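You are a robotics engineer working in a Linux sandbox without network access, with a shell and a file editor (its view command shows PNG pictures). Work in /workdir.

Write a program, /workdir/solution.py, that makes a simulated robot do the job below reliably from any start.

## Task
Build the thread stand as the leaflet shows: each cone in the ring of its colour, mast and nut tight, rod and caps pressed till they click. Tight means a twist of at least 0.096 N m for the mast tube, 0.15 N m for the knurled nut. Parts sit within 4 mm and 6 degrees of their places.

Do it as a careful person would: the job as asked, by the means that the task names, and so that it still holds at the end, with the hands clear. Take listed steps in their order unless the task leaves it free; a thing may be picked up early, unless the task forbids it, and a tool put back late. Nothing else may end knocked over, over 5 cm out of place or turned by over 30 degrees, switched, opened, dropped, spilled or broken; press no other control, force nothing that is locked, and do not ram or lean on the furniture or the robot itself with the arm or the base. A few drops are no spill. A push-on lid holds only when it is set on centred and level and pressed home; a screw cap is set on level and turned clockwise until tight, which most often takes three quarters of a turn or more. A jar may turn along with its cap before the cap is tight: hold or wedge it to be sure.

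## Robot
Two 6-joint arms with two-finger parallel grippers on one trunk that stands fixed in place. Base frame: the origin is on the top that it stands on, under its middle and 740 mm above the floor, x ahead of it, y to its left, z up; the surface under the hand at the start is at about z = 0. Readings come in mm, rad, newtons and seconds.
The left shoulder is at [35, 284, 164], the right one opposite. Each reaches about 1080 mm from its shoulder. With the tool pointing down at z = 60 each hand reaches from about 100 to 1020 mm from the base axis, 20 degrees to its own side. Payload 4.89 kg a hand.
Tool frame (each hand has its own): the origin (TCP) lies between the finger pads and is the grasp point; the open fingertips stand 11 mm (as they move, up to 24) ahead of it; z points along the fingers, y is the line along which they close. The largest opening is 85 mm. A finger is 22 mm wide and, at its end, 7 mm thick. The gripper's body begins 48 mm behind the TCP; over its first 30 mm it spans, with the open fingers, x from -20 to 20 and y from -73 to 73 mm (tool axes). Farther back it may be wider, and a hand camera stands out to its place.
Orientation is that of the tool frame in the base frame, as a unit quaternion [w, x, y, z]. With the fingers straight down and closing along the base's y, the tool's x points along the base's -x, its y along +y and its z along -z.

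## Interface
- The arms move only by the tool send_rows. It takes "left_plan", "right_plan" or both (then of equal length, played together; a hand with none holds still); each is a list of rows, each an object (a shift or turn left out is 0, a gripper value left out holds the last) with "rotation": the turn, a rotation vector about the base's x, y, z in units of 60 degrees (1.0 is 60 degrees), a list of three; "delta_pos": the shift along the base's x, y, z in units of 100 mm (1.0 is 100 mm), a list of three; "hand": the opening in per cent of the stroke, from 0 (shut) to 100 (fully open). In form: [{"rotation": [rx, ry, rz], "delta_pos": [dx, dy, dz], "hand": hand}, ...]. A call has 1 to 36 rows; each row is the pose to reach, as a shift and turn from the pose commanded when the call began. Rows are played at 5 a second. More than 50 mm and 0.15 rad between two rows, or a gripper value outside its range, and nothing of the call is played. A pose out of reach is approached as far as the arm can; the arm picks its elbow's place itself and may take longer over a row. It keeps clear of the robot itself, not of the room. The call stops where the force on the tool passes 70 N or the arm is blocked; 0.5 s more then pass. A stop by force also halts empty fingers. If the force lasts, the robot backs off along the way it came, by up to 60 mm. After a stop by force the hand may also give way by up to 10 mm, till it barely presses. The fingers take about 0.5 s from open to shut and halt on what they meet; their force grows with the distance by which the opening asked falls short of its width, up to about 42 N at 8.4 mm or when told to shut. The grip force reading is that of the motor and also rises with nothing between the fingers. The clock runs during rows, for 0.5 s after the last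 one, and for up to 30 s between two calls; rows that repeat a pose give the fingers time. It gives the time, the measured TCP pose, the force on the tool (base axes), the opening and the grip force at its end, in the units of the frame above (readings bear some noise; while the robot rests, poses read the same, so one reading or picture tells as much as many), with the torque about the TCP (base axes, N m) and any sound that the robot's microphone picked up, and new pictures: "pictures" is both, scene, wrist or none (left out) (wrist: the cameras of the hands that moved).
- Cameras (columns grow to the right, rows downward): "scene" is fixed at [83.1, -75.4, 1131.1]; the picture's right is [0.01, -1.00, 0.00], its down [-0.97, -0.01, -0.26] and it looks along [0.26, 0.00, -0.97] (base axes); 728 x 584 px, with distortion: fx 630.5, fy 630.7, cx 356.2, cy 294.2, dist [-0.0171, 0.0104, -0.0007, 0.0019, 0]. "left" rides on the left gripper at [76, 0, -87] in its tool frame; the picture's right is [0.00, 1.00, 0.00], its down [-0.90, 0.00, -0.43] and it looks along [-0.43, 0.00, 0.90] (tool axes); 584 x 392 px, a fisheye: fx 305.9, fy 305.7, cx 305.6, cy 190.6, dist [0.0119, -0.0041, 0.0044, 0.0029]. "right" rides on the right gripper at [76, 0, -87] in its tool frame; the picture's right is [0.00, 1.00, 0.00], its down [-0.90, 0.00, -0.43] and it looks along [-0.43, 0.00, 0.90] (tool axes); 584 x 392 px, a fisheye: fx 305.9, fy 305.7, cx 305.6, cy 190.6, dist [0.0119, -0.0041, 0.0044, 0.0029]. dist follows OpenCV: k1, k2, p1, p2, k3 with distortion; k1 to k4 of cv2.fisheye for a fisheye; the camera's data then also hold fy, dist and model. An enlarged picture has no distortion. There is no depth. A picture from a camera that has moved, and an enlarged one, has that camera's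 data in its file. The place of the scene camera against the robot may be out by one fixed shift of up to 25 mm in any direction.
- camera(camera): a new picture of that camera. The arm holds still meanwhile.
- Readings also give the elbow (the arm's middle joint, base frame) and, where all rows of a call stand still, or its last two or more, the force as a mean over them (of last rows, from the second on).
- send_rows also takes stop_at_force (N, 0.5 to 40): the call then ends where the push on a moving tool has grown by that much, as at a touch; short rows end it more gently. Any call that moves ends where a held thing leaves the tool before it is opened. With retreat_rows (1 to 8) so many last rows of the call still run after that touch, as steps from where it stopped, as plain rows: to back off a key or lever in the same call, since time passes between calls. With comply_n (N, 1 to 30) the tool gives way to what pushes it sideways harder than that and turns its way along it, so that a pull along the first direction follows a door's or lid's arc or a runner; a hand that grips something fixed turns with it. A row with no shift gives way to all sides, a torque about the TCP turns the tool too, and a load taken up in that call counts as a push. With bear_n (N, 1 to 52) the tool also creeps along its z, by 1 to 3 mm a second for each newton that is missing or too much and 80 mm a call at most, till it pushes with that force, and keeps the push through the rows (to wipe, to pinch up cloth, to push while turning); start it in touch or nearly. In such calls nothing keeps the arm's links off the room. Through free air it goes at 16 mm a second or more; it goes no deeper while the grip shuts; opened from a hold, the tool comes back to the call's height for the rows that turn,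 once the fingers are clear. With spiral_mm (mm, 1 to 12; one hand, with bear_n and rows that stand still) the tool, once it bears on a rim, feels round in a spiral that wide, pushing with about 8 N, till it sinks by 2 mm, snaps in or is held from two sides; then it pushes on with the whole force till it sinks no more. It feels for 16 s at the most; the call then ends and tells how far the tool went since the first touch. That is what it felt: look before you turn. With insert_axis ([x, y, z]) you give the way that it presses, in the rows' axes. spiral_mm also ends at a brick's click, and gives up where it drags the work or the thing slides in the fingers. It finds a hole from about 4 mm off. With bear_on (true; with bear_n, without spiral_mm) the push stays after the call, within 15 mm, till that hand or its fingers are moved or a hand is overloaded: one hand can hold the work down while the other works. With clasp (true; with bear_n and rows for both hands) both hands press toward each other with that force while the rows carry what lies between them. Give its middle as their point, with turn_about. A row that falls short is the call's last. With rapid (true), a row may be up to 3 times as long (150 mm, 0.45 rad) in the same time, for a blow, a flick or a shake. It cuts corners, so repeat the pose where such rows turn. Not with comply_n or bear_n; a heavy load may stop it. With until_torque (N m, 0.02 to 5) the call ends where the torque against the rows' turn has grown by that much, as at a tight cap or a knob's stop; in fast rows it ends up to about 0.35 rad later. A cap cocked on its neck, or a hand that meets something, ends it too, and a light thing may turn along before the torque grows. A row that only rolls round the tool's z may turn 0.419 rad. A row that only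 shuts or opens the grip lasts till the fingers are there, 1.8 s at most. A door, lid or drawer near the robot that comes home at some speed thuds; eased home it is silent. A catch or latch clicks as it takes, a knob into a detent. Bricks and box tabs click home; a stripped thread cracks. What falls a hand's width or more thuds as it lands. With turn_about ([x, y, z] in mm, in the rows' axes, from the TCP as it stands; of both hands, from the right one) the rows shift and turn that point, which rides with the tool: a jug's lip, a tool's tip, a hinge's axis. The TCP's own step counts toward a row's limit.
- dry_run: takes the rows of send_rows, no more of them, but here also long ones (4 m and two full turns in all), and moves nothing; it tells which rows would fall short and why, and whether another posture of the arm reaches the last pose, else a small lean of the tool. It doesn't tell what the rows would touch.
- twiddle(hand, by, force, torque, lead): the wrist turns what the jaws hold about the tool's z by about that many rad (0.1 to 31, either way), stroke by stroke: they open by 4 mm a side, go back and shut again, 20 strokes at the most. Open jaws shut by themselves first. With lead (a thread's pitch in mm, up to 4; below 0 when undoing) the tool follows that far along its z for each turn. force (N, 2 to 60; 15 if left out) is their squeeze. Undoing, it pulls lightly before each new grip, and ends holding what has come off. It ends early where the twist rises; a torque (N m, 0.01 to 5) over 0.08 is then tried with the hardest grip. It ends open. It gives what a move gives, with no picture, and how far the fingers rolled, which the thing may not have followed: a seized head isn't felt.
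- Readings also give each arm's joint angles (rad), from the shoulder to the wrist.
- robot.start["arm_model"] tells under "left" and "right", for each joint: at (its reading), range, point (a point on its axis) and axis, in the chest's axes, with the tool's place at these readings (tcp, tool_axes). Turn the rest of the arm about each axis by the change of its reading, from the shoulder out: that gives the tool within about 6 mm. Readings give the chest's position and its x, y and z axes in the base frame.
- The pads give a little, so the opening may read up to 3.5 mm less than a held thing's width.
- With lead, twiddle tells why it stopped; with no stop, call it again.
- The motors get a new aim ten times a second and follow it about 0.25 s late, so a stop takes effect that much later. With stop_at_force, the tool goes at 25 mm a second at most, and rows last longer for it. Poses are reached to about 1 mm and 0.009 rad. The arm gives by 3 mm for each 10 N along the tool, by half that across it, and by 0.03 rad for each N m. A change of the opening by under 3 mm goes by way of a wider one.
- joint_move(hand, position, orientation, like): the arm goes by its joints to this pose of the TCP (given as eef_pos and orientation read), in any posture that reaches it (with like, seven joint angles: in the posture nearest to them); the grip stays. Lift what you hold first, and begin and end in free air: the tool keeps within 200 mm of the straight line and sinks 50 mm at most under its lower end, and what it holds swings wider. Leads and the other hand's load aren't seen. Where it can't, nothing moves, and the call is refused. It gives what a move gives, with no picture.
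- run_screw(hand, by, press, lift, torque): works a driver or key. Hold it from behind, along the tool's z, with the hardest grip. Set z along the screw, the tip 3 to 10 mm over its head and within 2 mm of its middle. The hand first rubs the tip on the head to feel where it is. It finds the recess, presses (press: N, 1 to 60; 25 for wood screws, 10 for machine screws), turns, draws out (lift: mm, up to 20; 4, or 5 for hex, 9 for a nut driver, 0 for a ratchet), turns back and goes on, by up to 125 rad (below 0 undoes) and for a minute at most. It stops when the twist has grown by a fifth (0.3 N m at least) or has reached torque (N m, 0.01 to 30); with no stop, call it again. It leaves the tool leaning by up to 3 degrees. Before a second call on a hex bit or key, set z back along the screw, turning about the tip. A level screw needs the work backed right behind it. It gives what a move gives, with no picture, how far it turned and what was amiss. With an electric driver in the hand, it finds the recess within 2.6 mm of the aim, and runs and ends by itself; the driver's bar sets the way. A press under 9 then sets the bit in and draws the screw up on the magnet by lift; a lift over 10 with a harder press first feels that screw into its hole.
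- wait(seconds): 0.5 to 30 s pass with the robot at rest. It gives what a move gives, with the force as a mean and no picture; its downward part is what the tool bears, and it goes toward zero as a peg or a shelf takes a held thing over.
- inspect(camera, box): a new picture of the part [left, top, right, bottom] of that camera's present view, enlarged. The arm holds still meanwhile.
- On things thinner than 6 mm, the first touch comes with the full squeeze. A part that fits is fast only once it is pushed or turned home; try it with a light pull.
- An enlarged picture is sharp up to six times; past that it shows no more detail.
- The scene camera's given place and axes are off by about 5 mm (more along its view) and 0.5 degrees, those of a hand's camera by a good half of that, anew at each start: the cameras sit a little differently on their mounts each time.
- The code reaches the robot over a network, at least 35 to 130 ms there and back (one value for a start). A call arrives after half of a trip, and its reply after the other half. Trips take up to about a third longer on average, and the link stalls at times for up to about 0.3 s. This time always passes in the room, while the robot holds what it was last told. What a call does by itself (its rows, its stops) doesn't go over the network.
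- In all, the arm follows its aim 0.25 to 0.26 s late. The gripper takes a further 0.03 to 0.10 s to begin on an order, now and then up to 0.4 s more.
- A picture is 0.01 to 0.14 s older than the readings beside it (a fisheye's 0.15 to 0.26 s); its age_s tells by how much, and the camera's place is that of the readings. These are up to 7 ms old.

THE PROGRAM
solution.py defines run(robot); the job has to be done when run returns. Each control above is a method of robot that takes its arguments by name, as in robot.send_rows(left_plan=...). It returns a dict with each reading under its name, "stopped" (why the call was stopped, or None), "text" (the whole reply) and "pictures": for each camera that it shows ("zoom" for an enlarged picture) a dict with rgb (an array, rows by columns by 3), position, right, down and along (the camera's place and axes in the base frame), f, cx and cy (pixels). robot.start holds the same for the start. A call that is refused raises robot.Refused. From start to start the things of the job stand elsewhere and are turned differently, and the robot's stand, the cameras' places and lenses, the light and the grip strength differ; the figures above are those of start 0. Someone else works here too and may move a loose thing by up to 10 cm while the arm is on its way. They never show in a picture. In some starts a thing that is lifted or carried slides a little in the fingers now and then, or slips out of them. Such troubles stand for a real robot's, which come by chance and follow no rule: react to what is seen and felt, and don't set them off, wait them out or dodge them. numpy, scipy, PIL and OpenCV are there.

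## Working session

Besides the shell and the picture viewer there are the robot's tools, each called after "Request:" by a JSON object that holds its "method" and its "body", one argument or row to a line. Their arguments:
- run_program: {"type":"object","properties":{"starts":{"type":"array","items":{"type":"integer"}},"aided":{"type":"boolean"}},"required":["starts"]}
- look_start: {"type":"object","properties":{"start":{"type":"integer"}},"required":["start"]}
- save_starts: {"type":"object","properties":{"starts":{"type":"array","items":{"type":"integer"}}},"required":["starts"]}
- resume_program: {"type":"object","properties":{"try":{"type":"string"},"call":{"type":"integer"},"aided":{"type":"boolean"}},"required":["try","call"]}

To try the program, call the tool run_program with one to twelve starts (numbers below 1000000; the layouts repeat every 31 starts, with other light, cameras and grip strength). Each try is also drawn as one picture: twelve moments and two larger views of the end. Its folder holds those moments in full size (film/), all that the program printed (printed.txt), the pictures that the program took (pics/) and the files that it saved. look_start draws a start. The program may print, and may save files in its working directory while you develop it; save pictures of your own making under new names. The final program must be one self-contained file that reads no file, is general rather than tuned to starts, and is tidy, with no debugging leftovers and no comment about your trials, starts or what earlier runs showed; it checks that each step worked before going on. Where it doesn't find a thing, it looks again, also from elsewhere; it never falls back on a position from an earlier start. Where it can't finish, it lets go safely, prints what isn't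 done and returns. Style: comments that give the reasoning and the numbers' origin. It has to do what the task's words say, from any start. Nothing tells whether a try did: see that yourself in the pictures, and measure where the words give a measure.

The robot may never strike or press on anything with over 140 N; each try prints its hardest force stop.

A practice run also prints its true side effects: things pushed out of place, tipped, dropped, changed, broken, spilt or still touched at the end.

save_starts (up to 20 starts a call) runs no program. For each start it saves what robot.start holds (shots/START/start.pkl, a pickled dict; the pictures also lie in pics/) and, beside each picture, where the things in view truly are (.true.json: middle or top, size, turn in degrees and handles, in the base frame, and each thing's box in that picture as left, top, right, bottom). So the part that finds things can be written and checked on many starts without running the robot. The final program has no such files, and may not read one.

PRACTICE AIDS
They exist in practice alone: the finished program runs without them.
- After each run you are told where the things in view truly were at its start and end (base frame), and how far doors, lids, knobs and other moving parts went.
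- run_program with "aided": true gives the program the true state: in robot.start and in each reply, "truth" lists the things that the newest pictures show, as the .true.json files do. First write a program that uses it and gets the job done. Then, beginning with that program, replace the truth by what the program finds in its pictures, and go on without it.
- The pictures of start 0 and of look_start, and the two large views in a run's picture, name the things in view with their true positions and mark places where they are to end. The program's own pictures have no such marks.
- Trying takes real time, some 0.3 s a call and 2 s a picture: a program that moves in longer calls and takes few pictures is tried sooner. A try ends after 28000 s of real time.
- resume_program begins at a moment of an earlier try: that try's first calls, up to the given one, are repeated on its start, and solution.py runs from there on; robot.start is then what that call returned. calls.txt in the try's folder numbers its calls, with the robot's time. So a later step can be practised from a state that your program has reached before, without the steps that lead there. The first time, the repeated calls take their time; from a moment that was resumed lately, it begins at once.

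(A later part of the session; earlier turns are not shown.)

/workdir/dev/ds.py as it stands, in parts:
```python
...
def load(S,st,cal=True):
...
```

```bash
cd /workdir; cat dev/p/p8_builder.py
```

```text
# ------------------------------------------------------------------- the assembly

# Pitch, the most turns it can take, and the twist to ask for. The task wants 0.096
# and 0.15 N m; the mast gets more than the nut, whose twist it has to bear.
Thread = namedtuple('Thread', 'pitch turns twist')
THREADS = {MAST: Thread(1.25, 6, 0.22), NUT: Thread(1.0, 10, 0.19)}
PRESSED = (CAP, ROD)
SQUARE = 0.06  # a part that leans less than this in the fingers can be turned by the wrist


class Builder(Handler):
    """Puts the parts on the stand, one after the other."""

    def __init__(self, robot):
        super().__init__(robot)
        self.under_way = None  # (hand, kind, place) of a part that may be on its pin but is not yet checked
        self.fast = False  # whether that part has clicked or come tight
        self.to_do = list(ORDER)

    @property
    def clicked(self):
        """Whether the latest cap or rod was heard to click, and not to pop out again."""
        return bool(self.sounds) and self.sounds[-1] != 'pop'

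    def askew(self, axes):
        """The turn that brings the eyelets of a guide with these axes over the spindles."""
        return wrap(turn_of(self.stand.pose[:3, :3] @ axes.T)[2], GUIDE.period)

    def line_up(self, hand):
        """Measure part and pin from close by. Returns the place, and the tool pose that sets the foot on the pin."""
        kind, just_seen = hand.held, False
        for _ in range(4):
            seating = self.replan(self.plan_seating, hand, self.obstacles())
            if seating is None:
                raise Trouble(f'the {kind.name} cannot be fitted as it is held')
            self.travel(hand, seating.hover)
            self.measure_hold(hand)
            top = self.stand.at(seating.place, SEATS[kind].pin)[:3, 3]
            view = hand.picture(with_margin(np.vstack([*carry(self.stand.pose, RINGS), top]), 12))
            if not (self.measure_stand(hand, view) or just_seen):
                # If it is found where it was, it only does not show past the held part.
                before = self.stand.pose
                self.find_stand(hand)
                just_seen = norm(self.stand.pose[:3, 3] - before[:3, 3]) < 3
                continue
            held = (hand.aim @ hand.hold)[:3, :3]
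            turn = swing(held[:, 2], UP)
            if kind is NUT and hand.hold[2, 2] < -np.cos(SQUARE):  # it is about the tool's axis that it will be turned
                turn = swing(-hand.aim[:3, 2], UP)
            if kind is GUIDE:  # it ends up about a degree farther anticlockwise once the nut is tight
                turn = about(2, self.askew(turn @ held) - 0.02) @ turn
            if norm(turn_of(turn)) < 0.1:
                top, tool = self.measure_pin(hand, seating.place), frame(axes=turn) @ hand.aim
                return seating.place, shifted(tool, top - (tool @ hand.hold)[:3, 3])
        raise Trouble(f'the {kind.name} and its pin do not come into line')

    def measure_pin(self, hand, place):
        """The top of the pin for the held part, from an enlarged picture of that end if it shows."""
        kind = hand.held
        top = self.stand.at(place, SEATS[kind].pin)
        if kind is MAST or kind in CONES.values():  # the stud is level with the rings; a cone's mouth is wide
            return top[:3, 3]
        shape = {ROD: MAST, GUIDE: ROD, NUT: ROD}.get(kind, SPINDLE_TIP)
        prior = top if shape is SPINDLE_TIP else self.stand.at(place, SEATS[shape].home)
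        view = hand.picture(with_margin(top[None, :3, 3] - 8 * UP, 22))
        screens = self.screens(hand)
        pose = fit(shape, [view], prior, (2.5, 1.5, 1, 0.6), prior, (1, 1, 0.4, 0.005, 0.005, 0.01), solids=screens)
        return (pose @ np.linalg.inv(prior) @ top if support(shape, view, pose, screens)[0] > 0.6 else top)[:3, 3]

    def touch(self, hand, tool):
        """Come down lightly from just above a pose; returns the shift from that pose at the touch."""
        seat = SEATS[hand.held]
        hand.line(shifted(tool, 6 * UP), step=20)
        hand.rest()
        hand.line(shifted(tool, -min(seat.pin - seat.touch + 4, 12) * UP), step=3, stop_at_force=4)
        return hand.pose[:3, 3] - tool[:3, 3]

    def peck(self, hand, tool, tries):
        """Feel for the pin with light touches; a sideways rub would push or tip the loose base.

        The hole catches within about 1.1 mm. Each miss makes the places round it less likely.
        """
        seat = SEATS[hand.held]
        offsets = level_grid((0, 0), (4, 4), 0.25, 0).reshape(-1, 3)
        belief = (1 + (norm(offsets) / 1.5) ** 2) ** -2

        def catches(misses):
            return np.exp(-(norm(misses[..., :2]) / 1.1) ** 4)

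        if hand.held in (MAST, ROD, NUT):
            # A touch beside the hole first tells the exact height. The camera sees the part obliquely,
            # so each mm that it has misjudged goes with 0.7 mm along the tool's x.
            error = self.touch(hand, shifted(tool, 4.5 * tool[:3, 1]))[2]
            if error < -6.5:
                return False
            tool = shifted(tool, error * (UP + 0.7 * tool[:3, 0] * [1, 1, 0]))
            hand.shift(5 * UP)
        for _ in range(tries):
            offset = offsets[np.argmax(catches(offsets[:, None] - offsets) @ belief)]
            offset = offset + self.touch(hand, shifted(tool, offset))
            if -offset[2] > min(5, (seat.pin - seat.touch) / 2):
                return True
            belief *= 1 - 0.85 * catches(offsets - offset)
            sideways = hand.force * [1, 1, 0]
            if norm(sideways) > 2.5:  # the pin's bevel has caught the hole's edge, and shows the way
                belief += 3 * belief.max() * catches(offsets - offset - 0.5 * unit(sideways))
            hand.shift(5 * UP)
        return False

    def feed(self, hand):
        """Get the held part started on its pin."""
        kind = hand.held
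        for tries in (4, 10, 16):
            place, tool = self.line_up(hand)
            above = shifted(tool, UP * (hand.aim[2, 3] - tool[2, 3]))
            hand.line(above, step=25)
            self.under_way, self.fast = (hand, kind, place), False
            if kind in PRESSED:
                self.sounds.clear()
            self.stand.on_pins.append((kind, place))
            if self.peck(hand, tool, tries):
                return
            hand.line(above, step=25)
            self.forget()
        raise Trouble(f'the {kind.name} does not go on its pin')

    def forget(self):
        self.stand.on_pins.remove(self.under_way[1:])
        self.under_way = None

    def lower(self, hand):
        """Take the part down its pin until it meets its seat, or as far as the hand can go."""
        kind = hand.held
        way = self.stand.pose[2, 3] + SEATS[kind].touch - (hand.aim @ hand.hold)[2, 3]
        goal = shifted(hand.aim, UP * min(way, 0))
        goal[2, 3] = release_height(kind, goal)
        for force in (5, 8, 12):
            touched = hand.line(goal if kind in (PAD, HOLDER) else shifted(goal, -6 * UP), step=4, stop_at_force=force)
            if hand.pose[2, 3] < goal[2, 3] + 3.5 or kind in THREADS:
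                break
        else:
            raise Trouble(f'the {kind.name} sticks {hand.pose[2, 3] - goal[2, 3]:.0f} mm short of its seat')
        if kind in (PAD, HOLDER, GUIDE):  # two stop short of their seat, and the third may slide up in the fingers
            touched = touched or self.measure_stand(hand, hand.picture())
        if not (touched or kind in PRESSED and self.clicked):
            raise Trouble(f'the {kind.name} went down beside its pin')

    def press(self, hand):
        """Push, at about 2 N for each mm, until the click or up to 30 N, and let go.

        The push is eased but never undone: the least pull would pop the part off again.
        """
        for push in (5, 4, 4, 4):
            hand.shift(-push * UP, step=2)
            if self.clicked or hand.force[2] > 24:
                break
        hand.shift(UP * max(hand.pose[2, 3] - 2 - hand.aim[2, 3], 0))
        self.let_go(hand)
        return self.clicked

    def screw(self, hand):
        """Turn the held part until it is tight; False if it is not held squarely enough, or never comes tight."""
        kind, hold = hand.held, hand.hold
        if hold[2, 2] > -np.cos(SQUARE) or abs(carry(hold, UP * GRIPS[kind][0].lowest)[0, 0]) > 3.5:
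            return False
        thread, hand.held = THREADS[kind], None
        for _ in range(thread.turns // 2):
            reply = hand.twiddle(by=4 * np.pi, force=25, torque=thread.twist, lead=thread.pitch)
            if 'torque asked' in (reply['stopped'] or ''):
                return True
        return False

    def secure(self, hand):
        """Bring the held part, which is on its pin, home, and let go of it."""
        kind = hand.held
        self.lower(hand)
        if kind in PRESSED:
            self.fast = self.press(hand)
        else:
            self.fast = kind not in THREADS or self.screw(hand)
            self.let_go(hand)

    def inspect_seat(self, hand, kind, place):
        """The part as it sits on its pin; None if pictures from three sides do not show it there."""
        seat, bearing = SEATS[kind], None
        play = 2.0 if kind in CONES.values() else 0.5
        spins = sorted(np.arange(-5, 6) * 0.14, key=abs) if kind is GUIDE else [0.0]
        for _ in range(3):
            rings = carry(self.stand.pose, RINGS)
            view = self.look_at(hand, self.stand.part(kind, place).points, 15, 240, 0.4, bearing, rings)
            if not self.measure_stand(hand, view):
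                self.find_stand(hand)
            starts = [self.stand.at(place, height) @ frame(axes=about(2, spin))
                      for height in np.arange(seat.home, seat.pin, 6) for spin in spins]
            found = best_fit(kind, [view], starts, (play, play, 3, 0.025, 0.025, 0.1),
                             self.obstacles(without=(kind, place)), good=0.75)
            if found.merit > 0.55:
                return found
            bearing = np.arctan2(view.axes[1, 2], view.axes[0, 2]) + 2.1
        return None

    def grip_on_pin(self, hand, part):
        grip = GRIPS[part.kind][0]
        count, opening = 4 if part.kind is GUIDE else 16, grip.width + 16
        upright = turned_about(part.pose, carry(part.pose, UP * grip.lowest)[0], swing(part.pose[:3, 2], UP))
        poses = upright @ tool_on(grip, np.arange(count) * 2 * np.pi / count)
        above = shifted(poses, 60 * UP)
        room = self.least_room(hand, [poses, above], opening, self.obstacles() + self.parked(hand.other))
        best = np.argmin(self.effort(hand, poses) + self.strain(hand, poses) + 5 * np.maximum(8 - room, 0))
        self.travel(hand, above[best], opening)
        self.close_on(hand, part, poses[best], grip.width)

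    def add(self, kind):
        """One attempt at a step, from wherever the last one left off."""
        if self.under_way is None:
            hand = next((hand for hand in self.hands if hand.held), None)
            start_afresh = self.setbacks % 2 == 0 and kind not in (MAST, ROD)
            if hand and (hand.held is not kind or hand.makeshift is not None or start_afresh):
                self.set_down(hand)
            if not (hand and hand.held):
                self.make_room(kind)
                hand = self.fetch(kind)
            self.feed(hand)
            self.secure(hand)
        hand, _, place = self.under_way
        for again in (True, False):
            part = self.inspect_seat(hand, kind, place)
            if part is None:
                self.lost_at = self.stand.at(place, 0)[:3, 3]
                self.forget()
                raise Trouble(f'the {kind.name} is not on its pin')
            # A pad or holder that hangs on its spindle is taken home by the cone.
            too_high = part.pose[2, 3] - self.stand.at(place, SEATS[kind].home)[2, 3]
            if kind in (PAD, HOLDER) or (too_high < 3 and (self.fast or kind is GUIDE or kind in CONES.values())):
                return
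            if again:
                self.grip_on_pin(hand, part)
                self.secure(hand)
        raise Trouble(f'the {kind.name} is not home')

    def in_the_way(self, part):
        """Whether a loose part lies over the rings, or stands where an arm's heel has to pass."""
        on_base = (np.abs(carry(np.linalg.inv(self.stand.pose), part.points)[:, :2]) < 80).all(1).any()
        headings = np.arange(-1.1, 1.2, 0.05)
        return on_base or any(self.heel_gaps(hand, headings, part.solids).min() < 0 for hand in self.hands)

    def make_room(self, kind):
        """Set aside what is in the way; after some setbacks, try without."""
        for _ in range(4 * (self.setbacks < 4)):
            others = [part for part in self.parts if part.kind is not kind]
            if not any(self.set_aside(part) for part in others if self.in_the_way(part)):
                break

    def recover(self):
        """After a setback, bring the hands up into free air."""
        for hand in self.hands:
            if hand.slipped_at is not None:
                self.lost_at, hand.slipped_at = hand.slipped_at, None
                hand.set_opening(min(hand.width + LET_GO, WIDEST))
            if self.under_way and hand.held:
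                rise = self.stand.top() + 20 - hand.foot[2]
                if hand.shift(rise * UP, step=5, stop_at_force=7):  # it is fast on its pin
                    self.let_go(hand)
                else:
                    self.forget()
            self.rise(hand)

    def persist(self, step, *arguments):
        self.barred = []
        for self.setbacks in range(9):
            try:
                if self.setbacks:
                    self.recover()
                return step(*arguments)
            except Trouble as trouble:
                print(f'setback: {trouble}')
        raise Trouble('nine attempts failed')

    def next_kind(self):
        """The leaflet's order. It leaves the cones free: those in the way go first, lying ones last."""
        cones = [part for part in self.parts if part.kind in CONES.values() and part.kind in self.to_do]
        if self.to_do[0] in CONES.values() and cones:
            return max(cones, key=lambda part: round(part.pose[2, 2]) + self.in_the_way(part)).kind
        return self.to_do[0]

    def align_guide(self, hand):
        """The nut may have dragged the guide round and clamped it askew.

        Undoing the nut would unscrew the mast. Instead the rod, with guide and nut
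        on it, is drawn out of its click (at about 8 N), turned and pressed home again.
        """
        for _ in range(4):
            guide = self.inspect_seat(hand, GUIDE, Stand.CENTRE)
            if guide is None:
                break
            askew = self.askew(guide.pose[:3, :3])
            if abs(askew) < np.radians(5) and self.clicked:  # 6 degrees are allowed; a picture tells it to 0.5
                return
            self.grip_on_pin(hand, self.stand.part(NUT, Stand.CENTRE))
            try:
                for _ in range(6):
                    if self.clicked:
                        hand.shift(2 * UP)
                        hand.rest()
                if not self.clicked:
                    hand.line(turned_about(hand.aim, hand.foot, about(2, askew)))
                    self.press(hand)
            finally:
                if hand.held:
                    self.let_go(hand)
        raise Trouble('the guide is not fixed with its eyelets over the spindles')

    def build(self):
        self.persist(self.survey, self.persist(self.look_round))
        while self.to_do:
            kind = self.next_kind()
            self.persist(self.add, kind)
            (hand, _, _), self.under_way = self.under_way, None
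            self.to_do.remove(kind)
            print(f'{kind.name} is in place')
        self.persist(self.align_guide, hand)

    def withdraw(self):
        """Put down what is still held, at the last resort right where it is, and fold the arms away."""
        def unload(hand):
            self.recover()
            if hand.held and self.setbacks < 5:
                self.set_down(hand)
            elif hand.held:
                hand.shift(-hand.foot[2] * UP, step=5, stop_at_force=5)
                self.let_go(hand)

        steps = [(unload, hand) for hand in self.hands] + [(self.park, hand, OUTWARD) for hand in self.hands]
        for step, hand, *rest in steps:
            try:
                self.persist(step, hand, *rest)
            except Trouble as trouble:
                print(f'The {hand.name} hand could not withdraw: {trouble}.')


def run(robot):
    builder = Builder(robot)
    try:
        builder.build()
        print('The thread stand is built.')
    except Trouble as trouble:
        print(f'Stopped: {trouble}. Not in place:', ', '.join(kind.name for kind in builder.to_do) or 'guide')
    if builder.stand:
        builder.withdraw()
```

```bash
cd /workdir; cat dev/p/p5_hand.py dev/p/p3a_view.py dev/p/p3b_fit.py
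```

```text
# ------------------------------------------------------------------ moving a hand

ROW_SHIFT, ROW_TURN = 48.0, 0.145  # just under the limits of one row


class Hand:
    """One arm: its readings, the pose last commanded, its camera and what it holds."""

    def __init__(self, robot, name, readings, sounds):
        self.robot, self.name = robot, name
        self.readings, self.sounds = readings, sounds  # both shared with the other hand
        self.side = 1 if name == 'left' else -1
        self.other = None
        self.aim = self.pose
        self.correction = np.zeros(6)
        self.lens = robot.start['pictures'][name]
        self.mount = np.linalg.inv(self.pose) @ View(self.lens, self.correction, None).given
        self.calibrated = False
        self.held = None  # the kind of part in the fingers
        self.hold = None  # its pose in the tool frame
        self.width = 0.0  # the opening at which the fingers closed on it
        self.makeshift = None  # the tool's axes, if the part was gripped just as it lay
        self.slipped_at = None
        self.trail = []  # the corners of its last way through free air, backward
        self.at_rest = True

    @property
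    def pose(self):
        w, x, y, z = self.readings[self.name + '_orientation']
        return frame(self.readings[self.name + '_eef_pos'], Rotation.from_quat([x, y, z, w]).as_matrix())

    @property
    def joints(self):
        return np.delete(self.readings[self.name + '_joint angles'], 2)  # the third reading is a dummy

    @property
    def opening(self):
        return float(np.clip(self.readings[self.name + '_grip_width'], 0, WIDEST))

    @property
    def force(self):
        return np.array(self.readings[self.name + '_ft_force'], float)

    @property
    def load(self):
        return self.held and np.pad(carry(self.hold, self.held.sparse), ((0, 0), (0, 1)))

    @property
    def foot(self):
        """Where the held part's foot is."""
        return (self.pose @ self.hold)[:3, 3]

    def _call(self, control, **arguments):
        try:
            reply = getattr(self.robot, control)(**arguments)
        except self.robot.Refused as refusal:
            raise Trouble(f'{control} was refused ({refusal})') from None
        self.readings.update({key: value for key, value in reply.items() if key.startswith(('left_', 'right_'))})
        self.sounds += re.findall('snap|click|pop', str(reply.get('heard')))
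        return reply

    def _rows(self, poses):
        turns = turn_of(poses[:, :3, :3] @ self.aim[:3, :3].T)
        for before, turn in zip(turns, turns[1:]):
            if norm(turn - before) > np.pi:  # past half a turn
                turn *= 1 - 2 * np.pi / norm(turn)
        shifts = poses[:, :3, 3] - self.aim[:3, 3]
        return [{'rotation': (turn * 3 / np.pi).tolist(), 'delta_pos': (shift / 100).tolist()}
                for turn, shift in zip(turns, shifts)]

    def _check_grip(self):
        if self.held and self.opening < self.width / 2:
            name, self.held, self.slipped_at = self.held.name, None, self.pose[:3, 3]
            raise Trouble(f'the {name} slipped out of the fingers')

    def may_play(self, poses):
        """Ask the robot, which keeps clear of its own body by a model of its own."""
        rows = self._rows(poses)[::-(len(poses) // 37 + 1)][::-1]
        return 'fall short' not in self._call('dry_run', **{self.name + '_plan': rows[-36:]})['text']

    def play(self, poses, opening=None, **options):
        """Play one row for each pose. Returns why it stopped, or None."""
        self.at_rest = False
        while len(poses):
            rows = self._rows(poses[:36])
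            # A call ends before its rotation vectors come near half a turn or drift apart.
            turns = np.array([[0, 0, 0]] + [row['rotation'] for row in rows]) * np.pi / 3
            unfit = (norm(turns[1:]) > 2.9) | (norm(np.diff(turns, axis=0)) > 0.1499)
            rows = rows[:max(1, np.argmax(unfit))] if unfit.any() else rows
            if opening is not None:
                rows[0]['hand'] = float(np.clip(100 * opening / WIDEST, 0, 100))
            reply = self._call('send_rows', **{self.name + '_plan': rows}, **options)
            stopped = reply['stopped']
            self.aim = self._stopped_at(poses[:len(rows)], stopped) if stopped else poses[len(rows) - 1]
            if 'out of reach' in reply['text'] and not stopped:
                self.aim = self.pose
                raise Trouble(f'the {self.name} arm fell short of a pose')
            self._check_grip()
            if stopped:
                return stopped
            poses = poses[len(rows):]
        return None

    def rest(self):
        """Wait until the arm has stopped creeping; a picture is older than the pose that comes with it."""
        for _ in range(0 if self.at_rest else 5):
            before = self.pose[:3, 3]
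            self._call('wait', seconds=0.5)
            self._check_grip()
            if norm(self.pose[:3, 3] - before) < 0.25:
                break
        if not self.at_rest and norm(self.force) < 3:
            # The arm sticks up to 3 mm off its command, so one reading
            # only nudges the book-keeping of that command.
            far_off = norm(self.pose[:3, 3] - self.aim[:3, 3]) > 6
            self.aim = blend(self.aim, self.pose, [1.0 if far_off else 0.35])[0]
        self.at_rest = True

    def _stopped_at(self, poses, stopped):
        """After a stop the command lies on the rows' line or at the measured pose, as the reply says."""
        if "row's line" not in stopped:
            return self.pose
        corners = np.concatenate([self.aim[None], poses])
        line = np.concatenate([blend(a, b, np.linspace(0, 1, 25)) for a, b in zip(corners, corners[1:])])
        return line[np.argmin(norm(line[:, :3, 3] - self.pose[:3, 3]))]

    def line(self, goal, step=ROW_SHIFT, **options):
        """Go straight to a pose in rows of at most `step`."""
        count = max(1, norm(goal[:3, 3] - self.aim[:3, 3]) / step,
                    norm(turn_of(goal[:3, :3] @ self.aim[:3, :3].T)) / ROW_TURN)
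        return self.play(blend(self.aim, goal, np.linspace(0, 1, int(np.ceil(count)) + 1)[1:]), **options)

    def shift(self, shift, **options):
        return self.line(shifted(self.aim, shift), **options)

    def set_opening(self, opening):
        return self.play(self.aim[None], opening=opening)

    def twiddle(self, **options):
        reply = self._call('twiddle', hand=self.name, **options)
        self.aim, self.at_rest = self.pose, False
        return reply

    def view_from(self, pose):
        """The camera's geometry with the tool at a pose."""
        view = View(self.lens, self.correction, None)
        view.given = pose @ self.mount
        view.correct(self.correction)
        return view

    def picture(self, points=None):
        """A new picture: whole, or enlarged to just hold the points."""
        self.rest()
        if points is None:
            picture = self._call('camera', camera=self.name)['pictures'][self.name]
        else:
            view = self.view_from(self.pose)
            pixels = view.project(points)
            low = np.clip(pixels.min(0), 0, view.size - 40)
            high = np.clip(pixels.max(0), low + 40, view.size)
            box = [int(edge) for edge in (*low, *high)]
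            picture = self._call('inspect', camera=self.name, box=box)['pictures']['zoom']
        balls = np.concatenate([arm_balls(hand.side, hand.pose, hand.opening) for hand in (self, self.other)])
        return View(picture, self.correction, balls)

    def pose_in(self, view):
        """The tool's pose when the picture was taken; the camera's data have more digits than the readings."""
        return view.given @ np.linalg.inv(self.mount)


def joint_path(side, corners):
    """Closely spaced tool poses through the corner poses, each leg straight in the joints."""
    joints, reachable = joints_for(side, np.array(corners))
    if not reachable[1:].all():
        return None
    legs = [np.linspace(a, b, int(np.abs(b - a).max() / 0.012) + 2)[1:] for a, b in zip(joints, joints[1:])]
    return arm_links(side, np.concatenate([joints[:1]] + legs))[0]


def as_rows(path, step):
    """Thin a closely spaced path out to rows, with shorter ones at its two ends."""
    shifts = norm(np.diff(path[:, :3, 3], axis=0)) / step
    turns = norm(turn_of(path[1:, :3, :3] @ np.swapaxes(path[:-1, :3, :3], 1, 2))) / (0.9 * ROW_TURN)
    length = np.r_[0, np.cumsum(np.maximum(shifts, turns) + 1e-9)]
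    weights = np.r_[0.5, np.ones(max(0, int(np.ceil(length[-1] - 1.3)))), 0.6, 0.2]
    places = np.interp(np.cumsum(weights) / weights.sum() * length[-1], length, np.arange(len(path)))
    starts = np.minimum(places.astype(int), len(path) - 2)
    return np.array([blend(path[i], path[i + 1], [place - i])[0] for i, place in zip(starts, places)])


# --------------------------------------------------------------------- pictures

def level_grid(middle, half, cell, z):
    xs, ys = [centre + np.arange(-reach, reach + cell / 2, cell) for centre, reach in zip(middle, half)]
    return np.stack(np.broadcast_arrays(xs[:, None], ys, float(z)), -1)


class View:
    """One picture of a hand camera, with the camera's place and what the arms hide."""

    def __init__(self, picture, correction, balls):
        self.rgb = np.asarray(picture['rgb'], np.uint8)
        self.size = np.array(self.rgb.shape[1::-1])
        self.focal = np.array([picture['f'], picture.get('fy', picture['f'])], float)
        self.centre = np.array([picture['cx'], picture['cy']], float)
        self.fisheye = list(picture['dist']) if picture.get('model') == 'fisheye' else None
        axes = np.array([picture['right'], picture['down'], picture['along']], float).T
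        self.given = frame(picture['position'], rotation(turn_of(axes)))
        self.balls = balls
        self.correct(correction)

    def correct(self, correction):
        """Apply the mount's error: a shift and a turn in the camera's own axes."""
        pose = self.given @ frame(correction[:3], rotation(correction[3:]))
        self.eye, self.axes = pose[:3, 3], pose[:3, :3]

    def _bend(self, angle):
        return np.polyval(self.fisheye[::-1] + [1], angle ** 2)

    def project(self, points):
        local = (np.asarray(points, float) - self.eye) @ self.axes
        if self.fisheye is None:
            return self.centre + self.focal * local[..., :2] / np.maximum(local[..., 2:], 1)
        angle = np.arctan2(norm(local[..., :2]), local[..., 2])
        return self.centre + self.focal * unit(local[..., :2]) * (angle * self._bend(angle))[..., None]

    def rays(self, pixels):
        flat = (np.asarray(pixels, float) - self.centre) / self.focal
        if self.fisheye is not None:
            angle = norm(flat)
            for _ in range(3):
                angle = norm(flat) / self._bend(angle)
            flat = unit(flat) * np.tan(angle)[..., None]
        return unit(np.concatenate([flat, np.ones_like(flat[..., :1])], -1)) @ self.axes.T

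    def on_level(self, pixels, z):
        """Where the pixels' rays meet the level z."""
        rays = self.rays(pixels)
        return self.eye + rays * (z - self.eye[2]) / np.minimum(rays[..., 2:], -1e-3)

    def scale(self, point):
        """Pixels per mm at a point."""
        return self.focal[0] / norm(point - self.eye)

    def sees(self, points, border=3):
        pixels = self.project(points)
        inside = ((pixels > border) & (pixels < self.size - 1 - border)).all(-1)
        inside[inside] = ~behind(self.balls, self.eye, points[inside])
        return inside

    def sample(self, pixels):
        """Colours between the pixels."""
        pixels = np.clip(pixels, 0, self.size - 1.001)
        x, y = np.moveaxis(pixels.astype(int), -1, 0)
        across, down = np.moveaxis(pixels % 1, -1, 0)[..., None].astype(np.float32)
        upper, lower = [(1 - across) * self.rgb[row, x] + across * self.rgb[row, x + 1] for row in (y, y + 1)]
        return (1 - down) * upper + down * lower

    def colours(self, points):
        return self.sample(self.project(points))

    def plan(self, middle, half, cell, z):
        """The level z as a map, rows along x and columns along y: its points, their colours, which are in sight."""
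        grid = level_grid(middle, half, cell, z)
        every = max(1, int(8 / cell))
        seen = cv2.resize(self.sees(grid[::every, ::every]).astype(np.float32), grid.shape[1::-1])
        return grid, self.colours(grid), seen > 0.99


# ------------------------------------------------------ fitting shapes to pictures

# Weights of log red, green and blue that set each colour off from the wood and
# the grey trays. Differences of logs do not depend on exposure or colour cast.
TELLING = {'white': (-0.5, 0, 1.5), 'black': (0, -1, 0), 'red': (1, -1, 0), 'teal': (-1, 1, 0),
           'purple': (0.5, -1.5, 1), 'yellow': (0, 1, -1)}


def log_colours(rgb):
    return np.log(np.asarray(rgb, np.float32) + 12)  # the offset tames the grain in the dark


def likeness(rgb, colour):
    """Grows with the likeness to a colour; for 'ring', to any strong colour."""
    if colour == 'ring':
        return np.minimum(norm(np.diff(log_colours(rgb))), 0.7)
    return log_colours(rgb) @ np.float32(TELLING[colour])


def colour_name(rgb):
    """Name a colour by its red-green and yellow-blue balance; wood lies near (0.2, 0.35)."""
    red, green, blue = log_colours(rgb)
    reddish, yellowish = red - green, green - blue
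    if reddish < -0.3:
        return 'teal'
    if yellowish < -0.22 and reddish > 0.1:
        return 'purple'
    if reddish > 0.42 and yellowish < 1.15 * reddish:
        return 'red'
    if yellowish > 0.42 + 0.9 * max(reddish, 0):
        return 'yellow'
    return 'wood' if reddish + yellowish > 0.4 else 'grey'


def edge_peaks(view, edges, reach, colour=None):
    """Places (mm along the normals) and contrasts of the picture's edges near the model's.

    With a colour, only edges at which that colour ends as in the model count.
    """
    spacing = max(0.5 / view.scale(edges.points[0]), reach / 12)
    count = int(reach / spacing) + 5
    offsets = np.arange(-count, count + 1) * spacing
    pixels = view.project(edges.points)
    steps = view.project(edges.points + edges.normals) - pixels
    colours = view.sample(pixels[:, None] + offsets[:, None] * steps[:, None])
    if colour:
        contrast = -4 * ndimage.gaussian_filter1d(likeness(colours, colour) * edges.paint[:, None], 1.6, 1, order=1)
    else:
        slopes = ndimage.gaussian_filter1d(colours, 1.6, 1, order=1)
        contrast = 4 * norm(slopes) / norm(colours.mean(1) + 30)[:, None]
    before, here, after = contrast[:, :-2], contrast[:, 1:-1], contrast[:, 2:]
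    peak = (here > before) & (here >= after) & (here > 0)
    between = peak * (after - before) / np.maximum(4 * here - 2 * before - 2 * after, 1e-9)
    return offsets[1:-1] + spacing * between, here * peak


def fit(shape, views, pose, reaches, prior, doubt, colour=None, calibrate=None, solids=()):
    """Move a pose until the shape's edges lie on those of the pictures.

    Edges are sought within each of the `reaches` in turn. The pose is drawn
    towards `prior`; `doubt` gives that pose's uncertainty along and about its
    own axes. The girth is left a little free, or 0.1 mm of error in it would pass for
    some mm of distance. With `calibrate`, a hand's camera correction is fitted as well.
    """
    firmness = 1 / np.r_[doubt, shape.girth_doubt, [5.0] * 3, [0.01] * 3][:13 if calibrate else 7]
    for reach in reaches:
        middle, axes, batches = carry(pose, shape.middle)[0], prior[:3, :3], []
        for view in views:
            edges = shape.edges(view, pose)
            whole = edges.lengths[edges.paint != 0].sum() if colour else edges.lengths.sum()
            edges = pick_edges(edges, view.sees(edges.points) & ((edges.paint != 0) | (not colour))
                               & ~hidden_by(solids, view.eye, edges.points))
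            if len(edges.points) < 4:
                continue
            swelling = ((edges.points - middle) @ pose[:3, :2] * (edges.normals @ pose[:3, :2])).sum(1)
            slopes = [edges.normals @ axes, np.cross(edges.points - middle, edges.normals) @ axes, swelling[:, None]]
            if calibrate:
                slopes += [-edges.normals @ view.axes, np.cross(view.eye - edges.points, edges.normals) @ view.axes]
            places, contrasts = edge_peaks(view, edges, reach, colour)
            # Errors of neighbouring samples go together: a picture counts as 40 measurements.
            noise = 0.08 + 0.3 / view.scale(middle) + reach / 25
            strengths = contrasts ** 2 / (contrasts ** 2 + (0.3 if colour else 0.1) ** 2)
            batches.append((np.hstack(slopes), places, strengths, 40 * edges.lengths / whole / noise ** 2, noise))
        astray = np.r_[(middle - carry(prior, shape.middle)[0]) @ axes, turn_of(pose[:3, :3] @ axes.T) @ axes,
                       0, calibrate.correction if calibrate else []]
        step = np.zeros(len(firmness))
        for width in reach * np.array([0.6, 0.45, 0.3]):
            normal, pull = np.diag(firmness ** 2), -firmness ** 2 * astray
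            for slopes, places, strengths, weights, noise in batches:
                merits = strengths / (1 + ((places - (slopes @ step)[:, None]) / max(width, 2 * noise)) ** 2) ** 2
                best = np.arange(len(places)), merits.argmax(1)
                weighted = slopes.T * weights * merits[best]
                normal, pull = normal + weighted @ slopes, pull + weighted @ places[best]
            step = np.linalg.solve(normal, pull)
        pose = frame(middle + axes @ step[:3], rotation(axes @ step[3:6])) @ shifted(pose, -middle)
        if calibrate:
            calibrate.correction = calibrate.correction + step[7:]
            for view in views:
                view.correct(calibrate.correction)
    return pose


def hidden_by(solids, eye, points):
    """Which points lie behind one of the solids."""
    hidden = np.zeros(len(points), bool)
    for solid in solids:
        hidden |= solid.cuts(points + 3 * unit(eye - points), eye)
    return hidden


def support(shape, view, pose, solids=()):
    """The share of the edges in sight that the picture bears out, and the share that is in sight."""
    edges = shape.edges(view, pose)
    weights = edges.lengths * np.where(edges.outer, 1, 0.3)
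    seen = view.sees(edges.points) & ~hidden_by(solids, view.eye, edges.points)
    if seen.sum() < 4:
        return 0.0, 0.0
    slack = 0.35 + 0.7 / view.scale(edges.points[0])
    places, contrasts = edge_peaks(view, pick_edges(edges, seen), 2 * slack)
    found = (np.clip(contrasts / 0.04 - 0.6, 0, 1) * np.clip(1.5 - np.abs(places) / slack, 0, 1)).max(1)
    return weights[seen] @ found / weights[seen].sum(), weights[seen].sum() / weights.sum()


def outline_match(kind, view, pose):
    """The share of the coloured outline that lies within 2 mm of one in the picture."""
    edges = kind.edges(view, pose)
    edges = pick_edges(edges, (edges.paint != 0) & view.sees(edges.points))
    if len(edges.points) < 4:
        return 0.0
    places, contrasts = edge_peaks(view, edges, 4, kind.colour)
    return np.average((np.minimum(contrasts / 0.2, 1) * np.clip(1.5 - np.abs(places) / 2, 0, 1)).max(1),
                      weights=edges.lengths)
```

```bash
cd /workdir; cat dev/p/p9_dev.py; cat dev/sn.py; cat dev/resume.py; cat dev/slender.py
```

```text
# ======================= development hooks (not part of the final program) =======================
import sys as _sys, pickle as _pickle, time as _time, traceback as _tb
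_run = run
_MAX_SETBACKS, _MAX_WALL = 25, 4800
_G = {'n': 0, 't': 0.0, 'truth': None, 'b': None}


def _log(*a):
    print(f"[{_G['n']} {_G['t']:.0f}s]", *a)


def _r(x, d=1):
    return np.round(np.asarray(x, float), d).tolist()


class _Rec:
    def __init__(self, robot):
        self._robot, self.start, self.Refused = robot, robot.start, robot.Refused
        self._f = open('calls.pkl', 'wb')

    def __getattr__(self, name):
        def call(**k):
            _G['n'] += 1
            reply = getattr(self._robot, name)(**k)
            _G['t'] = reply.get('time', _G['t']) or _G['t']
            if name in ('camera', 'inspect'):
                _G['truth'] = reply.get('truth')
            if reply.get('heard'):
                _log('HEARD', reply['heard'], 'Fz', reply['left_ft_force'][2], reply['right_ft_force'][2])
            if reply.get('stopped') and 'stop_at_force' not in k:
                _log('STOPPED', name, reply['stopped'][:150])
            if name == 'twiddle':
                h = k['hand']
                _log('twiddle', {q: reply.get(q) for q in ('fingers rolled', 'strokes')}, 'z', reply[h + '_eef_pos'][2], 'M', reply[h + '_moment'])
            _pickle.dump((_G['n'], name, k, {q: v for q, v in reply.items() if q not in ('pictures', 'truth')}), self._f)
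            self._f.flush()
            return reply
        return call


def _wrap(owner, name, after):
    inner = owner[name] if isinstance(owner, dict) else getattr(owner, name)

    def outer(*a, **k):
        pre = _G['b'] and {h.name: h.hold for h in _G['b'].hands}, _G['b'] and _G['b'].stand and _G['b'].stand.pose
        t0 = _time.process_time()
        result = inner(*a, **k)
        _G['pre'] = pre
        try:
            text = after(result, *a, **k)
        except Exception:
            text = 'LOGERR ' + _tb.format_exc()[-200:]
        if text is not None:
            cpu = _time.process_time() - t0
            _log(name, text, f'(cpu {cpu:.0f})' if cpu > 4 else '')
        return result
    if isinstance(owner, dict):
        owner[name] = outer
    else:
        setattr(owner, name, outer)


def _tilt(pose):
    return round(float(np.degrees(np.arccos(np.clip(pose[2, 2], -1, 1)))))


def _p(part):
    return part and f'{part.kind.name}{_r(part.middle, 0)} t{_tilt(part.pose)} m{part.merit:.2f}'.replace('.0,', ',').replace('.0]', ']')


def _snap(view, hand, points=None):
    b = _G['b']
    _pickle.dump(dict(n=_G['n'], hand=hand.name, by=[f.name for f in _tb.extract_stack() if f.name not in ('outer', '_snap')][-3:],
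                      view={k: v for k, v in view.__dict__.items() if k != 'rgb'}, readings=dict(hand.readings, pictures=None),
                      hands={h.name: dict(aim=h.aim, correction=h.correction, calibrated=h.calibrated, held=h.held and h.held.name, hold=h.hold, width=h.width, mount=h.mount) for h in b.hands},
                      bench=b.bench and dict(middle=b.bench.middle), stand=b.stand and (b.stand.pose, b.stand.colours, [(k.name, p) for k, p in b.stand.on_pins]),
                      parts=[(p.kind.name, p.pose, p.merit) for p in b.parts], truth=_G['truth'], to_do=[k.name for k in b.to_do]), _G['f'])
    _G['f'].flush()


_LAYOUTS = {0: (367.0, -70.0, -90.0), 1: (402.0, -149.0, -177.0), 2: (402.0, 148.0, -80.0), 3: (402.0, 142.0, -97.0), 4: (379.0, -157.0, -10.0), 5: (393.0, 58.0, -83.0), 6: (223.0, 24.0, -179.0), 7: (335.0, -14.0, -92.0), 8: (336.0, 63.0, -90.0), 9: (284.0, -74.0, 78.0), 10: (427.0, -160.0, -91.0), 11: (327.0, 121.0, -175.0), 12: (356.0, 47.0, 169.0), 13: (401.0, 42.0, -84.0), 14: (374.0, 118.0, -93.0), 15: (341.0, 121.0, -91.0), 16: (400.0, 123.0, -101.0), 17: (383.0, 131.0, -145.0), 18: (376.0, 46.0, -95.0), 19: (267.0, -67.0, -161.0), 20: (368.0, -176.0, -91.0), 21: (392.0, -171.0, -87.0), 22: (380.0, -145.0, -94.0), 23: (239.0, 16.0, -98.0), 24: (347.0, -63.0, -89.0), 25: (418.0, -73.0, -6.0), 26: (384.0, 13.0, -97.0), 27: (333.0, -177.0, 171.0), 28: (268.0, 190.0, -90.0), 29: (331.0, 38.0, -93.0), 30: (367.0, 142.0, -97.0)}
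_TESTS = {12: [-11], 13: [10], 14: [20], 15: ['probe'], 16: ['probe'], 17: ['probe'], 19: [-8]}


def _inject(robot):
    base = [t for t in robot.start.get('truth') or [] if t['name'] == 'thread stand base']
    layout = base and [n for n, v in _LAYOUTS.items() if v == (*base[0]['centre'][:2], base[0]['yaw'])]
    tests = list(_TESTS.get(layout[0], [])) if layout else []
    _log('layout', layout, 'tests', tests)
    play, askew, rng = Hand.play, Builder.askew, np.random.default_rng(int(robot.start['left_eef_pos'][0]))

    def played(h, poses, opening=None, **k):
        word = h.held and h.held.name.split()[-1]
        if word in tests and _sys._getframe(1).f_code.co_name == 'travel' and len(poses) > 5 and (
                word not in ('pad', 'holder', 'cap', 'cone') or rng.random() < 0.4):
            tests.remove(word)
            count = int(rng.integers(3, min(len(poses), 11)))
            rows = h._rows(poses[:count])
            rows[-2]['hand'] = float(min(100, 100 * (h.width + 22) / WIDEST))
            h._call('send_rows', **{h.name + '_plan': rows})
            h.aim = poses[count - 1]
            _log('TEST DROP', word, _r(h.foot))
            return play(h, h.aim[None], 0)
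        return play(h, poses, opening, **k)
    Hand.play = played
    skew = sum(t for t in tests if not isinstance(t, str))
    lower = Builder.lower

    def lowered(b, h):
        lower(b, h)
        if h.held is GUIDE and skew:
            _log('TEST SKEW', skew)
            h.line(turned_about(h.aim, h.foot, about(2, np.radians(skew))))
    Builder.lower = lowered
    screw = Builder.screw

    def screwed(b, h):
        kind = h.held
        ok = screw(b, h)
        if ok and 'probe' in tests:
            def read():
                r = h._call('wait', seconds=1.5)
                return r[h.name + '_moment'][2], h.joints[5], _r(h.force)
            free = read()
            h.set_opening(0)
            start, base = h.aim, read()
            _log('PROBE', kind.name, 'free', free, 'gripped', base)
            for k in range(1, 14):
                h.line(turned_about(start, start[:3, 3], rotation(start[:3, 2] * 0.012 * k)))
                now = read()
                _log('PROBE cmd', round(0.012 * k, 3), 'roll', round(now[1] - base[1], 3), 'M', round(now[0] - free[0], 3), now[2])
                if abs(now[0] - free[0]) > 0.22:
                    break
            h.set_opening(h.width + 12)
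        return ok
    Builder.screw = screwed


def run(robot):
    _sys.stdout = open('out.txt', 'w', buffering=1)
    _G['f'] = open('snaps.pkl', 'wb')
    _pickle.dump(robot.start, open('start.pkl', 'wb'))
    g = globals()
    _inject(robot)
    _wrap(Builder, '__init__', lambda r, b, *a: _G.update(b=b))
    _wrap(Hand, 'picture', _snap)
    _wrap(g, 'fit_base', lambda r, v, p, *a, **k: f'{len(v)}v s{r[1]:.2f} d{_r(r[0][:3, 3] - p[:3, 3])}' + (f' at {_r(r[0][:3, 3])} corr {_r(k["calibrate"].correction * [1, 1, 1, 57, 57, 57])}' if k.get('calibrate') else ''))
    _wrap(g, 'find_bench', lambda r, *a: str(r and _r(r.middle)))
    _wrap(g, 'best_fit', lambda r, *a, **k: _G.update(merit=r.merit))
    _wrap(Scout, 'take_in', lambda r, *a, **k: '; '.join(map(_p, r)))
    _wrap(Scout, 'search', lambda r, b, *a, **k: 'missing ' + str([q.name for q in dict.fromkeys(ORDER) if b.missing(q)]))
    _wrap(Scout, 'pin_down', lambda r, b, p, *a: f'{_p(r)} d{_r(r.middle - p.middle)}')
    _wrap(Scout, 'measure_hold', lambda r, b, h: f"m{_G['merit']:.2f} foot{_r(h.hold[:3, 3])} d{_r(h.hold[:3, 3] - _G['pre'][0][h.name][:3, 3])} axis{_r(57.3 * h.hold[:2, 2])}")
    for _n in ('plan_grasp', 'plan_makeshift'):
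      _wrap(Handler, _n, lambda r, b, p, *a: str(r and f'{p.kind.name} {r.hand.name} c{r.cost:.0f} lean{180 - _tilt(r.pose)} open{r.opening:.0f} direct={r.direct}' + ' MAKESHIFT' * r.makeshift))
    _wrap(Handler, 'close_on', lambda r, b, h, p, pose, *a: f'{p.kind.name} w{h.width:.1f} off{_r(h.pose[:3, 3] - pose[:3, 3])} F{_r(h.force)}')
    _wrap(Handler, 'set_down', lambda r, b, h: _p(b.parts[-1]))
    _wrap(Builder, 'measure_pin', lambda r, b, h, place: f'place {place} d{_r(r - b.stand.at(place, SEATS[h.held].pin)[:3, 3])}')
    _wrap(Hand, 'line', lambda r, h, goal, **k: f"F{k['stop_at_force']} {'touch' if r else 'free'} short{_r(h.pose[:3, 3] - goal[:3, 3])} F{_r(h.force)}" + (f' foot z{h.foot[2]:.1f} w{h.opening:.1f}' if h.held else '') if 'stop_at_force' in k else None)
    _wrap(Builder, 'peck', lambda r, b, h, tool, *a: f'{h.held.name} {r} foot-top{_r(h.pose[:3, 3] - tool[:3, 3])}')
    _wrap(Builder, 'press', lambda r, b, h: str(r))
    _wrap(Hand, 'may_play', lambda r, *a: None if r else 'REFUSED')
    _wrap(Builder, 'screw', lambda r, *a: str(r))
    _wrap(Builder, 'inspect_seat', lambda r, b, h, kind, place: f"{_p(r)} m{_G['merit']:.2f}" + (f' d{_r(r.pose[:3, 3] - b.stand.at(place, SEATS[kind].home)[:3, 3])} yaw{57.3 * turn_of(r.pose[:3, :3] @ b.stand.pose[:3, :3].T)[2]:.1f}' if r else ''))
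    t0 = _time.time()
    _recover = Builder.recover

    def recover(b):
        _G['sb'] = _G.get('sb', 0) + 1
        if _G['sb'] > _MAX_SETBACKS or _time.time() - t0 > _MAX_WALL:
            raise RuntimeError('dev limit')
        _recover(b)
    Builder.recover = recover
    try:
        _run(_Rec(robot))
    except Exception:
        _log('CRASH', _tb.format_exc())
    _log(f'END wall {_time.time() - t0:.0f} cpu {_time.process_time():.0f}')
# snapshots of whole-program runs: snaps(S,run) -> list of dicts with .view ; state(S,run,snap) -> Builder at that moment
import sys; sys.path.insert(0,'/workdir/dev')
from ds import *
def many(f):
    f=open(f,'rb'); o=[]
    while True:
        try: o.append(pickle.load(f))
        except Exception: return o
def rdir(run): return run if run.startswith('/') else '/workdir/runs/'+run.replace('_','_start')
def snaps(run):
    o=many(rdir(run)+'/snaps.pkl')
    fs=sorted((f for f in glob.glob(rdir(run)+'/pics/*.png') if '/000_' not in f),key=lambda f:int(f.split('/')[-1].split('_')[0]))
    for s,f in zip(o,fs): s['file']=f; s['run']=run; s['who']=[b for b in s['by'] if b not in('look_at','<listcomp>')][-1]
    return o
def kinds(S): return {k.name:k for k in S.ORDER}
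def view(S,s):
    v=S.View.__new__(S.View); v.__dict__.update(s['view']); v.file=s['file']
    v.rgb=cv2.imread(v.file)[...,::-1].copy(); return v
def state(S,s):
    class R:
        start=pickle.load(open(rdir(s['run'])+'/start.pkl','rb'))
        class Refused(Exception): pass
    b=S.Builder(R); K=kinds(S); b.left.readings.update(s['readings'])
    for h in b.hands: h.__dict__.update(s['hands'][h.name]); h.held=h.held and K[h.held]
    if s['bench']: b.bench=S.Bench(s['bench']['middle'][:2]); b.bench.__dict__.update(s['bench'])
    if s['stand']: b.bench.stand=S.Stand(s['stand'][0]); b.stand.colours=s['stand'][1]; b.stand.on_pins=[(K[k],p) for k,p in s['stand'][2]]
    b.parts=[S.Part(K[k],p,m) for k,p,m in s['parts']]; b.to_do=[K[k] for k in s['to_do']] if 'to_do' in s else S.ORDER[s['done']:]
    return b,getattr(b,s['hand'])
def at(S,run,n):
    s=[s for s in snaps(run) if s['n']==n][0]; return (s,view(S,s),*state(S,s))
def draw(v,things,crop=None,k=1):
    im=cv2.resize(v.rgb,None,fx=k,fy=k,interpolation=cv2.INTER_CUBIC)
    for shape,pose in things:
        for p in (v.project(shape.edges(v,pose).points)+.5)*k-.5: cv2.circle(im,tuple(int(round(x*8)) for x in p),7,(255,0,255),-1,cv2.LINE_AA,3)
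    if crop is not None:
        px=v.project(crop)*k; lo=np.maximum(px.min(0),0).astype(int); hi=px.max(0).astype(int); im=im[lo[1]:hi[1],lo[0]:hi[0]]
    return im
def P(p): return f'{p.kind.name}{p.middle.round().astype(int).tolist()} t{np.degrees(np.arccos(min(1,p.pose[2,2]))):.0f} m{p.merit:.2f}'
# dev/resume.py RUN CALL body.py : builds solution.py that restores the state of the last snapshot <= CALL and runs body(b)
import sys,subprocess,base64,zlib; sys.path.insert(0,'/workdir/dev')
from sn import *
run,n,body=sys.argv[1],int(sys.argv[2]),sys.argv[3]
s=[s for s in many(rdir(run)+'/snaps.pkl') if s['n']<=n][-1]
start=pickle.load(open(rdir(run)+'/start.pkl','rb'))
pics={h:dict(start['pictures'][h],rgb=np.zeros_like(start['pictures'][h]['rgb'])) for h in ('left','right')}
readings={}
for c in many(rdir(run)+'/calls.pkl'):
    if c[0]<=n: readings.update({k:v for k,v in c[3].items() if k.startswith(('left_','right_'))})
s={k:s[k] for k in ('hands','bench','stand','parts','to_do','n')}; s.update(pics=pics,readings=readings,exact=s['n']==n)
subprocess.run('/workdir/dev/build.sh')
open('/workdir/solution.py','a').write(f'''

import base64 as _b64, zlib as _z
_S = _pickle.loads(_z.decompress(_b64.b64decode({base64.b64encode(zlib.compress(pickle.dumps(s)))!r})))
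_TESTS = {{}}


def _true(word):
    return [(t['centre'], t['yaw'], t['tilt']) for t in _G['truth'] or [] if word in t['name']]


{open(body).read()}

def _run(robot):
    robot.start = dict(_S['readings'], **robot.start)
    robot.start['pictures'] = _S['pics']
    _pickle.dump(robot.start, open('start.pkl', 'wb'))
    b = Builder(robot); K = {{k.name: k for k in ORDER}}
    for h in b.hands:
        h.__dict__.update(_S['hands'][h.name]); h.held = h.held and K[h.held]
        if not _S['exact']: h.aim = h.pose
    b.bench = Bench(_S['bench']['middle'][:2])
    b.bench.stand = Stand(_S['stand'][0]); b.stand.colours = _S['stand'][1]; b.stand.on_pins = [(K[k], p) for k, p in _S['stand'][2]]
    b.parts = [Part(K[k], p, m) for k, p, m in _S['parts']]; b.to_do = [K[k] for k in _S['to_do']]
    body(b)


def _inject(robot):
    pass
''')
print('state of call',s['n'])
# candidates of lying mast/rod in all pictures after drops -> /tmp/cands.pkl
import sys,re,os; sys.path.insert(0,'/workdir/dev')
from sn import *
import multiprocessing as mp
def intervals():
    out=[]
    for d in sorted(glob.glob('/workdir/runs/02[4-9]_*')+glob.glob('/workdir/runs/03*')):
        if not os.path.exists(d+'/out.txt'): continue
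        L=open(d+'/out.txt').read().split('\n'); n=0; open_=None
        for l in L:
            q=re.match(r'\[(\d+)',l); n=int(q[1]) if q else n
            m=re.search(r'TEST DROP (mast|rod)|the (mast|rod) slipped',l)
            if m and not open_: open_=(m[1] or m[2],n)
            if open_ and ('close_on '+open_[0] in l or 'FAILED' in l or 'END' in l):
                out.append((d.split('/')[-1].replace('start',''),*open_,n)); open_=None
    return out+[('028_152','rod',925,1040)]
def jobs():
    J=[]
    for run,k,a,b in intervals():
        J+=[(run,k,a,s) for s in snaps(run) if a<=s['n']<=b and s['who'] in('search','look_again')][:9]
    return J
```

```bash
cd /workdir; ls shots | tr '\n' ' '; echo; ls shots/0 shots/0/pics 2>/dev/null; python3 - <<'E'
import json,glob,collections
for s in range(0,31):
    names={}
    for f in glob.glob(f'/workdir/shots/{s}/pics/*.true.json')+glob.glob(f'/workdir/shots/{s}/*.true.json'):
        d=json.load(open(f))
        d=d if isinstance(d,list) else d.get('things',d)
        for t in d:
            if 'tray' in t['name'] or 'block' in t['name'] or 'mast' in t['name'] or 'rod' in t['name']: names[t['name'],tuple(t['centre'])]=t.get('yaw')
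    print(s,names)
E
cat dev/ds.py
```

```text
0 1 10 11 12 13 14 15 16 17 18 19 2 20 21 22 23 24 25 26 27 28 29 3 30 4 5 6 7 8 9 
shots/0:
pics
start.pkl

shots/0/pics:
000_left.json
000_left.png
000_left.true.json
000_right.json
000_right.png
000_right.true.json
000_scene.json
000_scene.png
000_scene.true.json
0 {}
1 {}
2 {}
3 {}
4 {}
5 {}
6 {}
7 {}
8 {}
9 {}
10 {}
11 {}
12 {}
13 {}
14 {}
15 {}
16 {}
17 {}
18 {}
19 {}
20 {}
21 {}
22 {}
23 {}
24 {}
25 {}
26 {}
27 {}
28 {}
29 {}
30 {}
# loader for the survey data set
import sys,glob,pickle,numpy as np,cv2,os
sys.path[:0]=['/workdir','/workdir/dev']
np.set_printoptions(precision=2,suppress=True,linewidth=170)
import types
def build(upto='p[0-8]'):
    S=types.ModuleType('S'); src=''.join(open(f).read() for f in sorted(glob.glob(f'/workdir/dev/p/{upto}*.py')))
    open('/tmp/S.py','w').write(src); exec(compile(src,'/tmp/S.py','exec'),S.__dict__); return S
STARTS=[31,4,7,8,10,11,13,15,18,24,27]
def load(S,st,cal=True):
    d=f'/workdir/runs/015_start{st}'; data,truth,b=pickle.load(open(d+'/data.pkl','rb'))
    fs=[f for f in sorted(glob.glob(d+'/pics/*.png')) if '/000_' not in f]; out=[]
    C=pickle.load(open(d+'/cal.pkl','rb')) if cal and os.path.exists(d+'/cal.pkl') else None
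    for f,(h,tag,vd,tr) in zip(fs,data):
        v=S.View.__new__(S.View); v.__dict__.update(vd); v.rgb=cv2.imread(f)[...,::-1].copy(); v.hand=h; v.truth=tr; v.file=f
        v.tag,v.t=(tag,None) if isinstance(tag,str) else tag
        if C: v.correct(C[h])
        out.append(v)
    return out,truth,b
def mont(ims,out,cols,size=292):
    o=[]
    for im in ims:
        k=size/max(im.shape[:2]); im=cv2.resize(im,None,fx=k,fy=k,interpolation=cv2.INTER_AREA); t=np.zeros((size,size,3),np.uint8); t[:im.shape[0],:im.shape[1]]=im[:size,:size]; o.append(t)
    while len(o)%cols: o.append(o[0]*0)
    cv2.imwrite(out,np.vstack([np.hstack(o[i:i+cols]) for i in range(0,len(o),cols)])[...,::-1])
```

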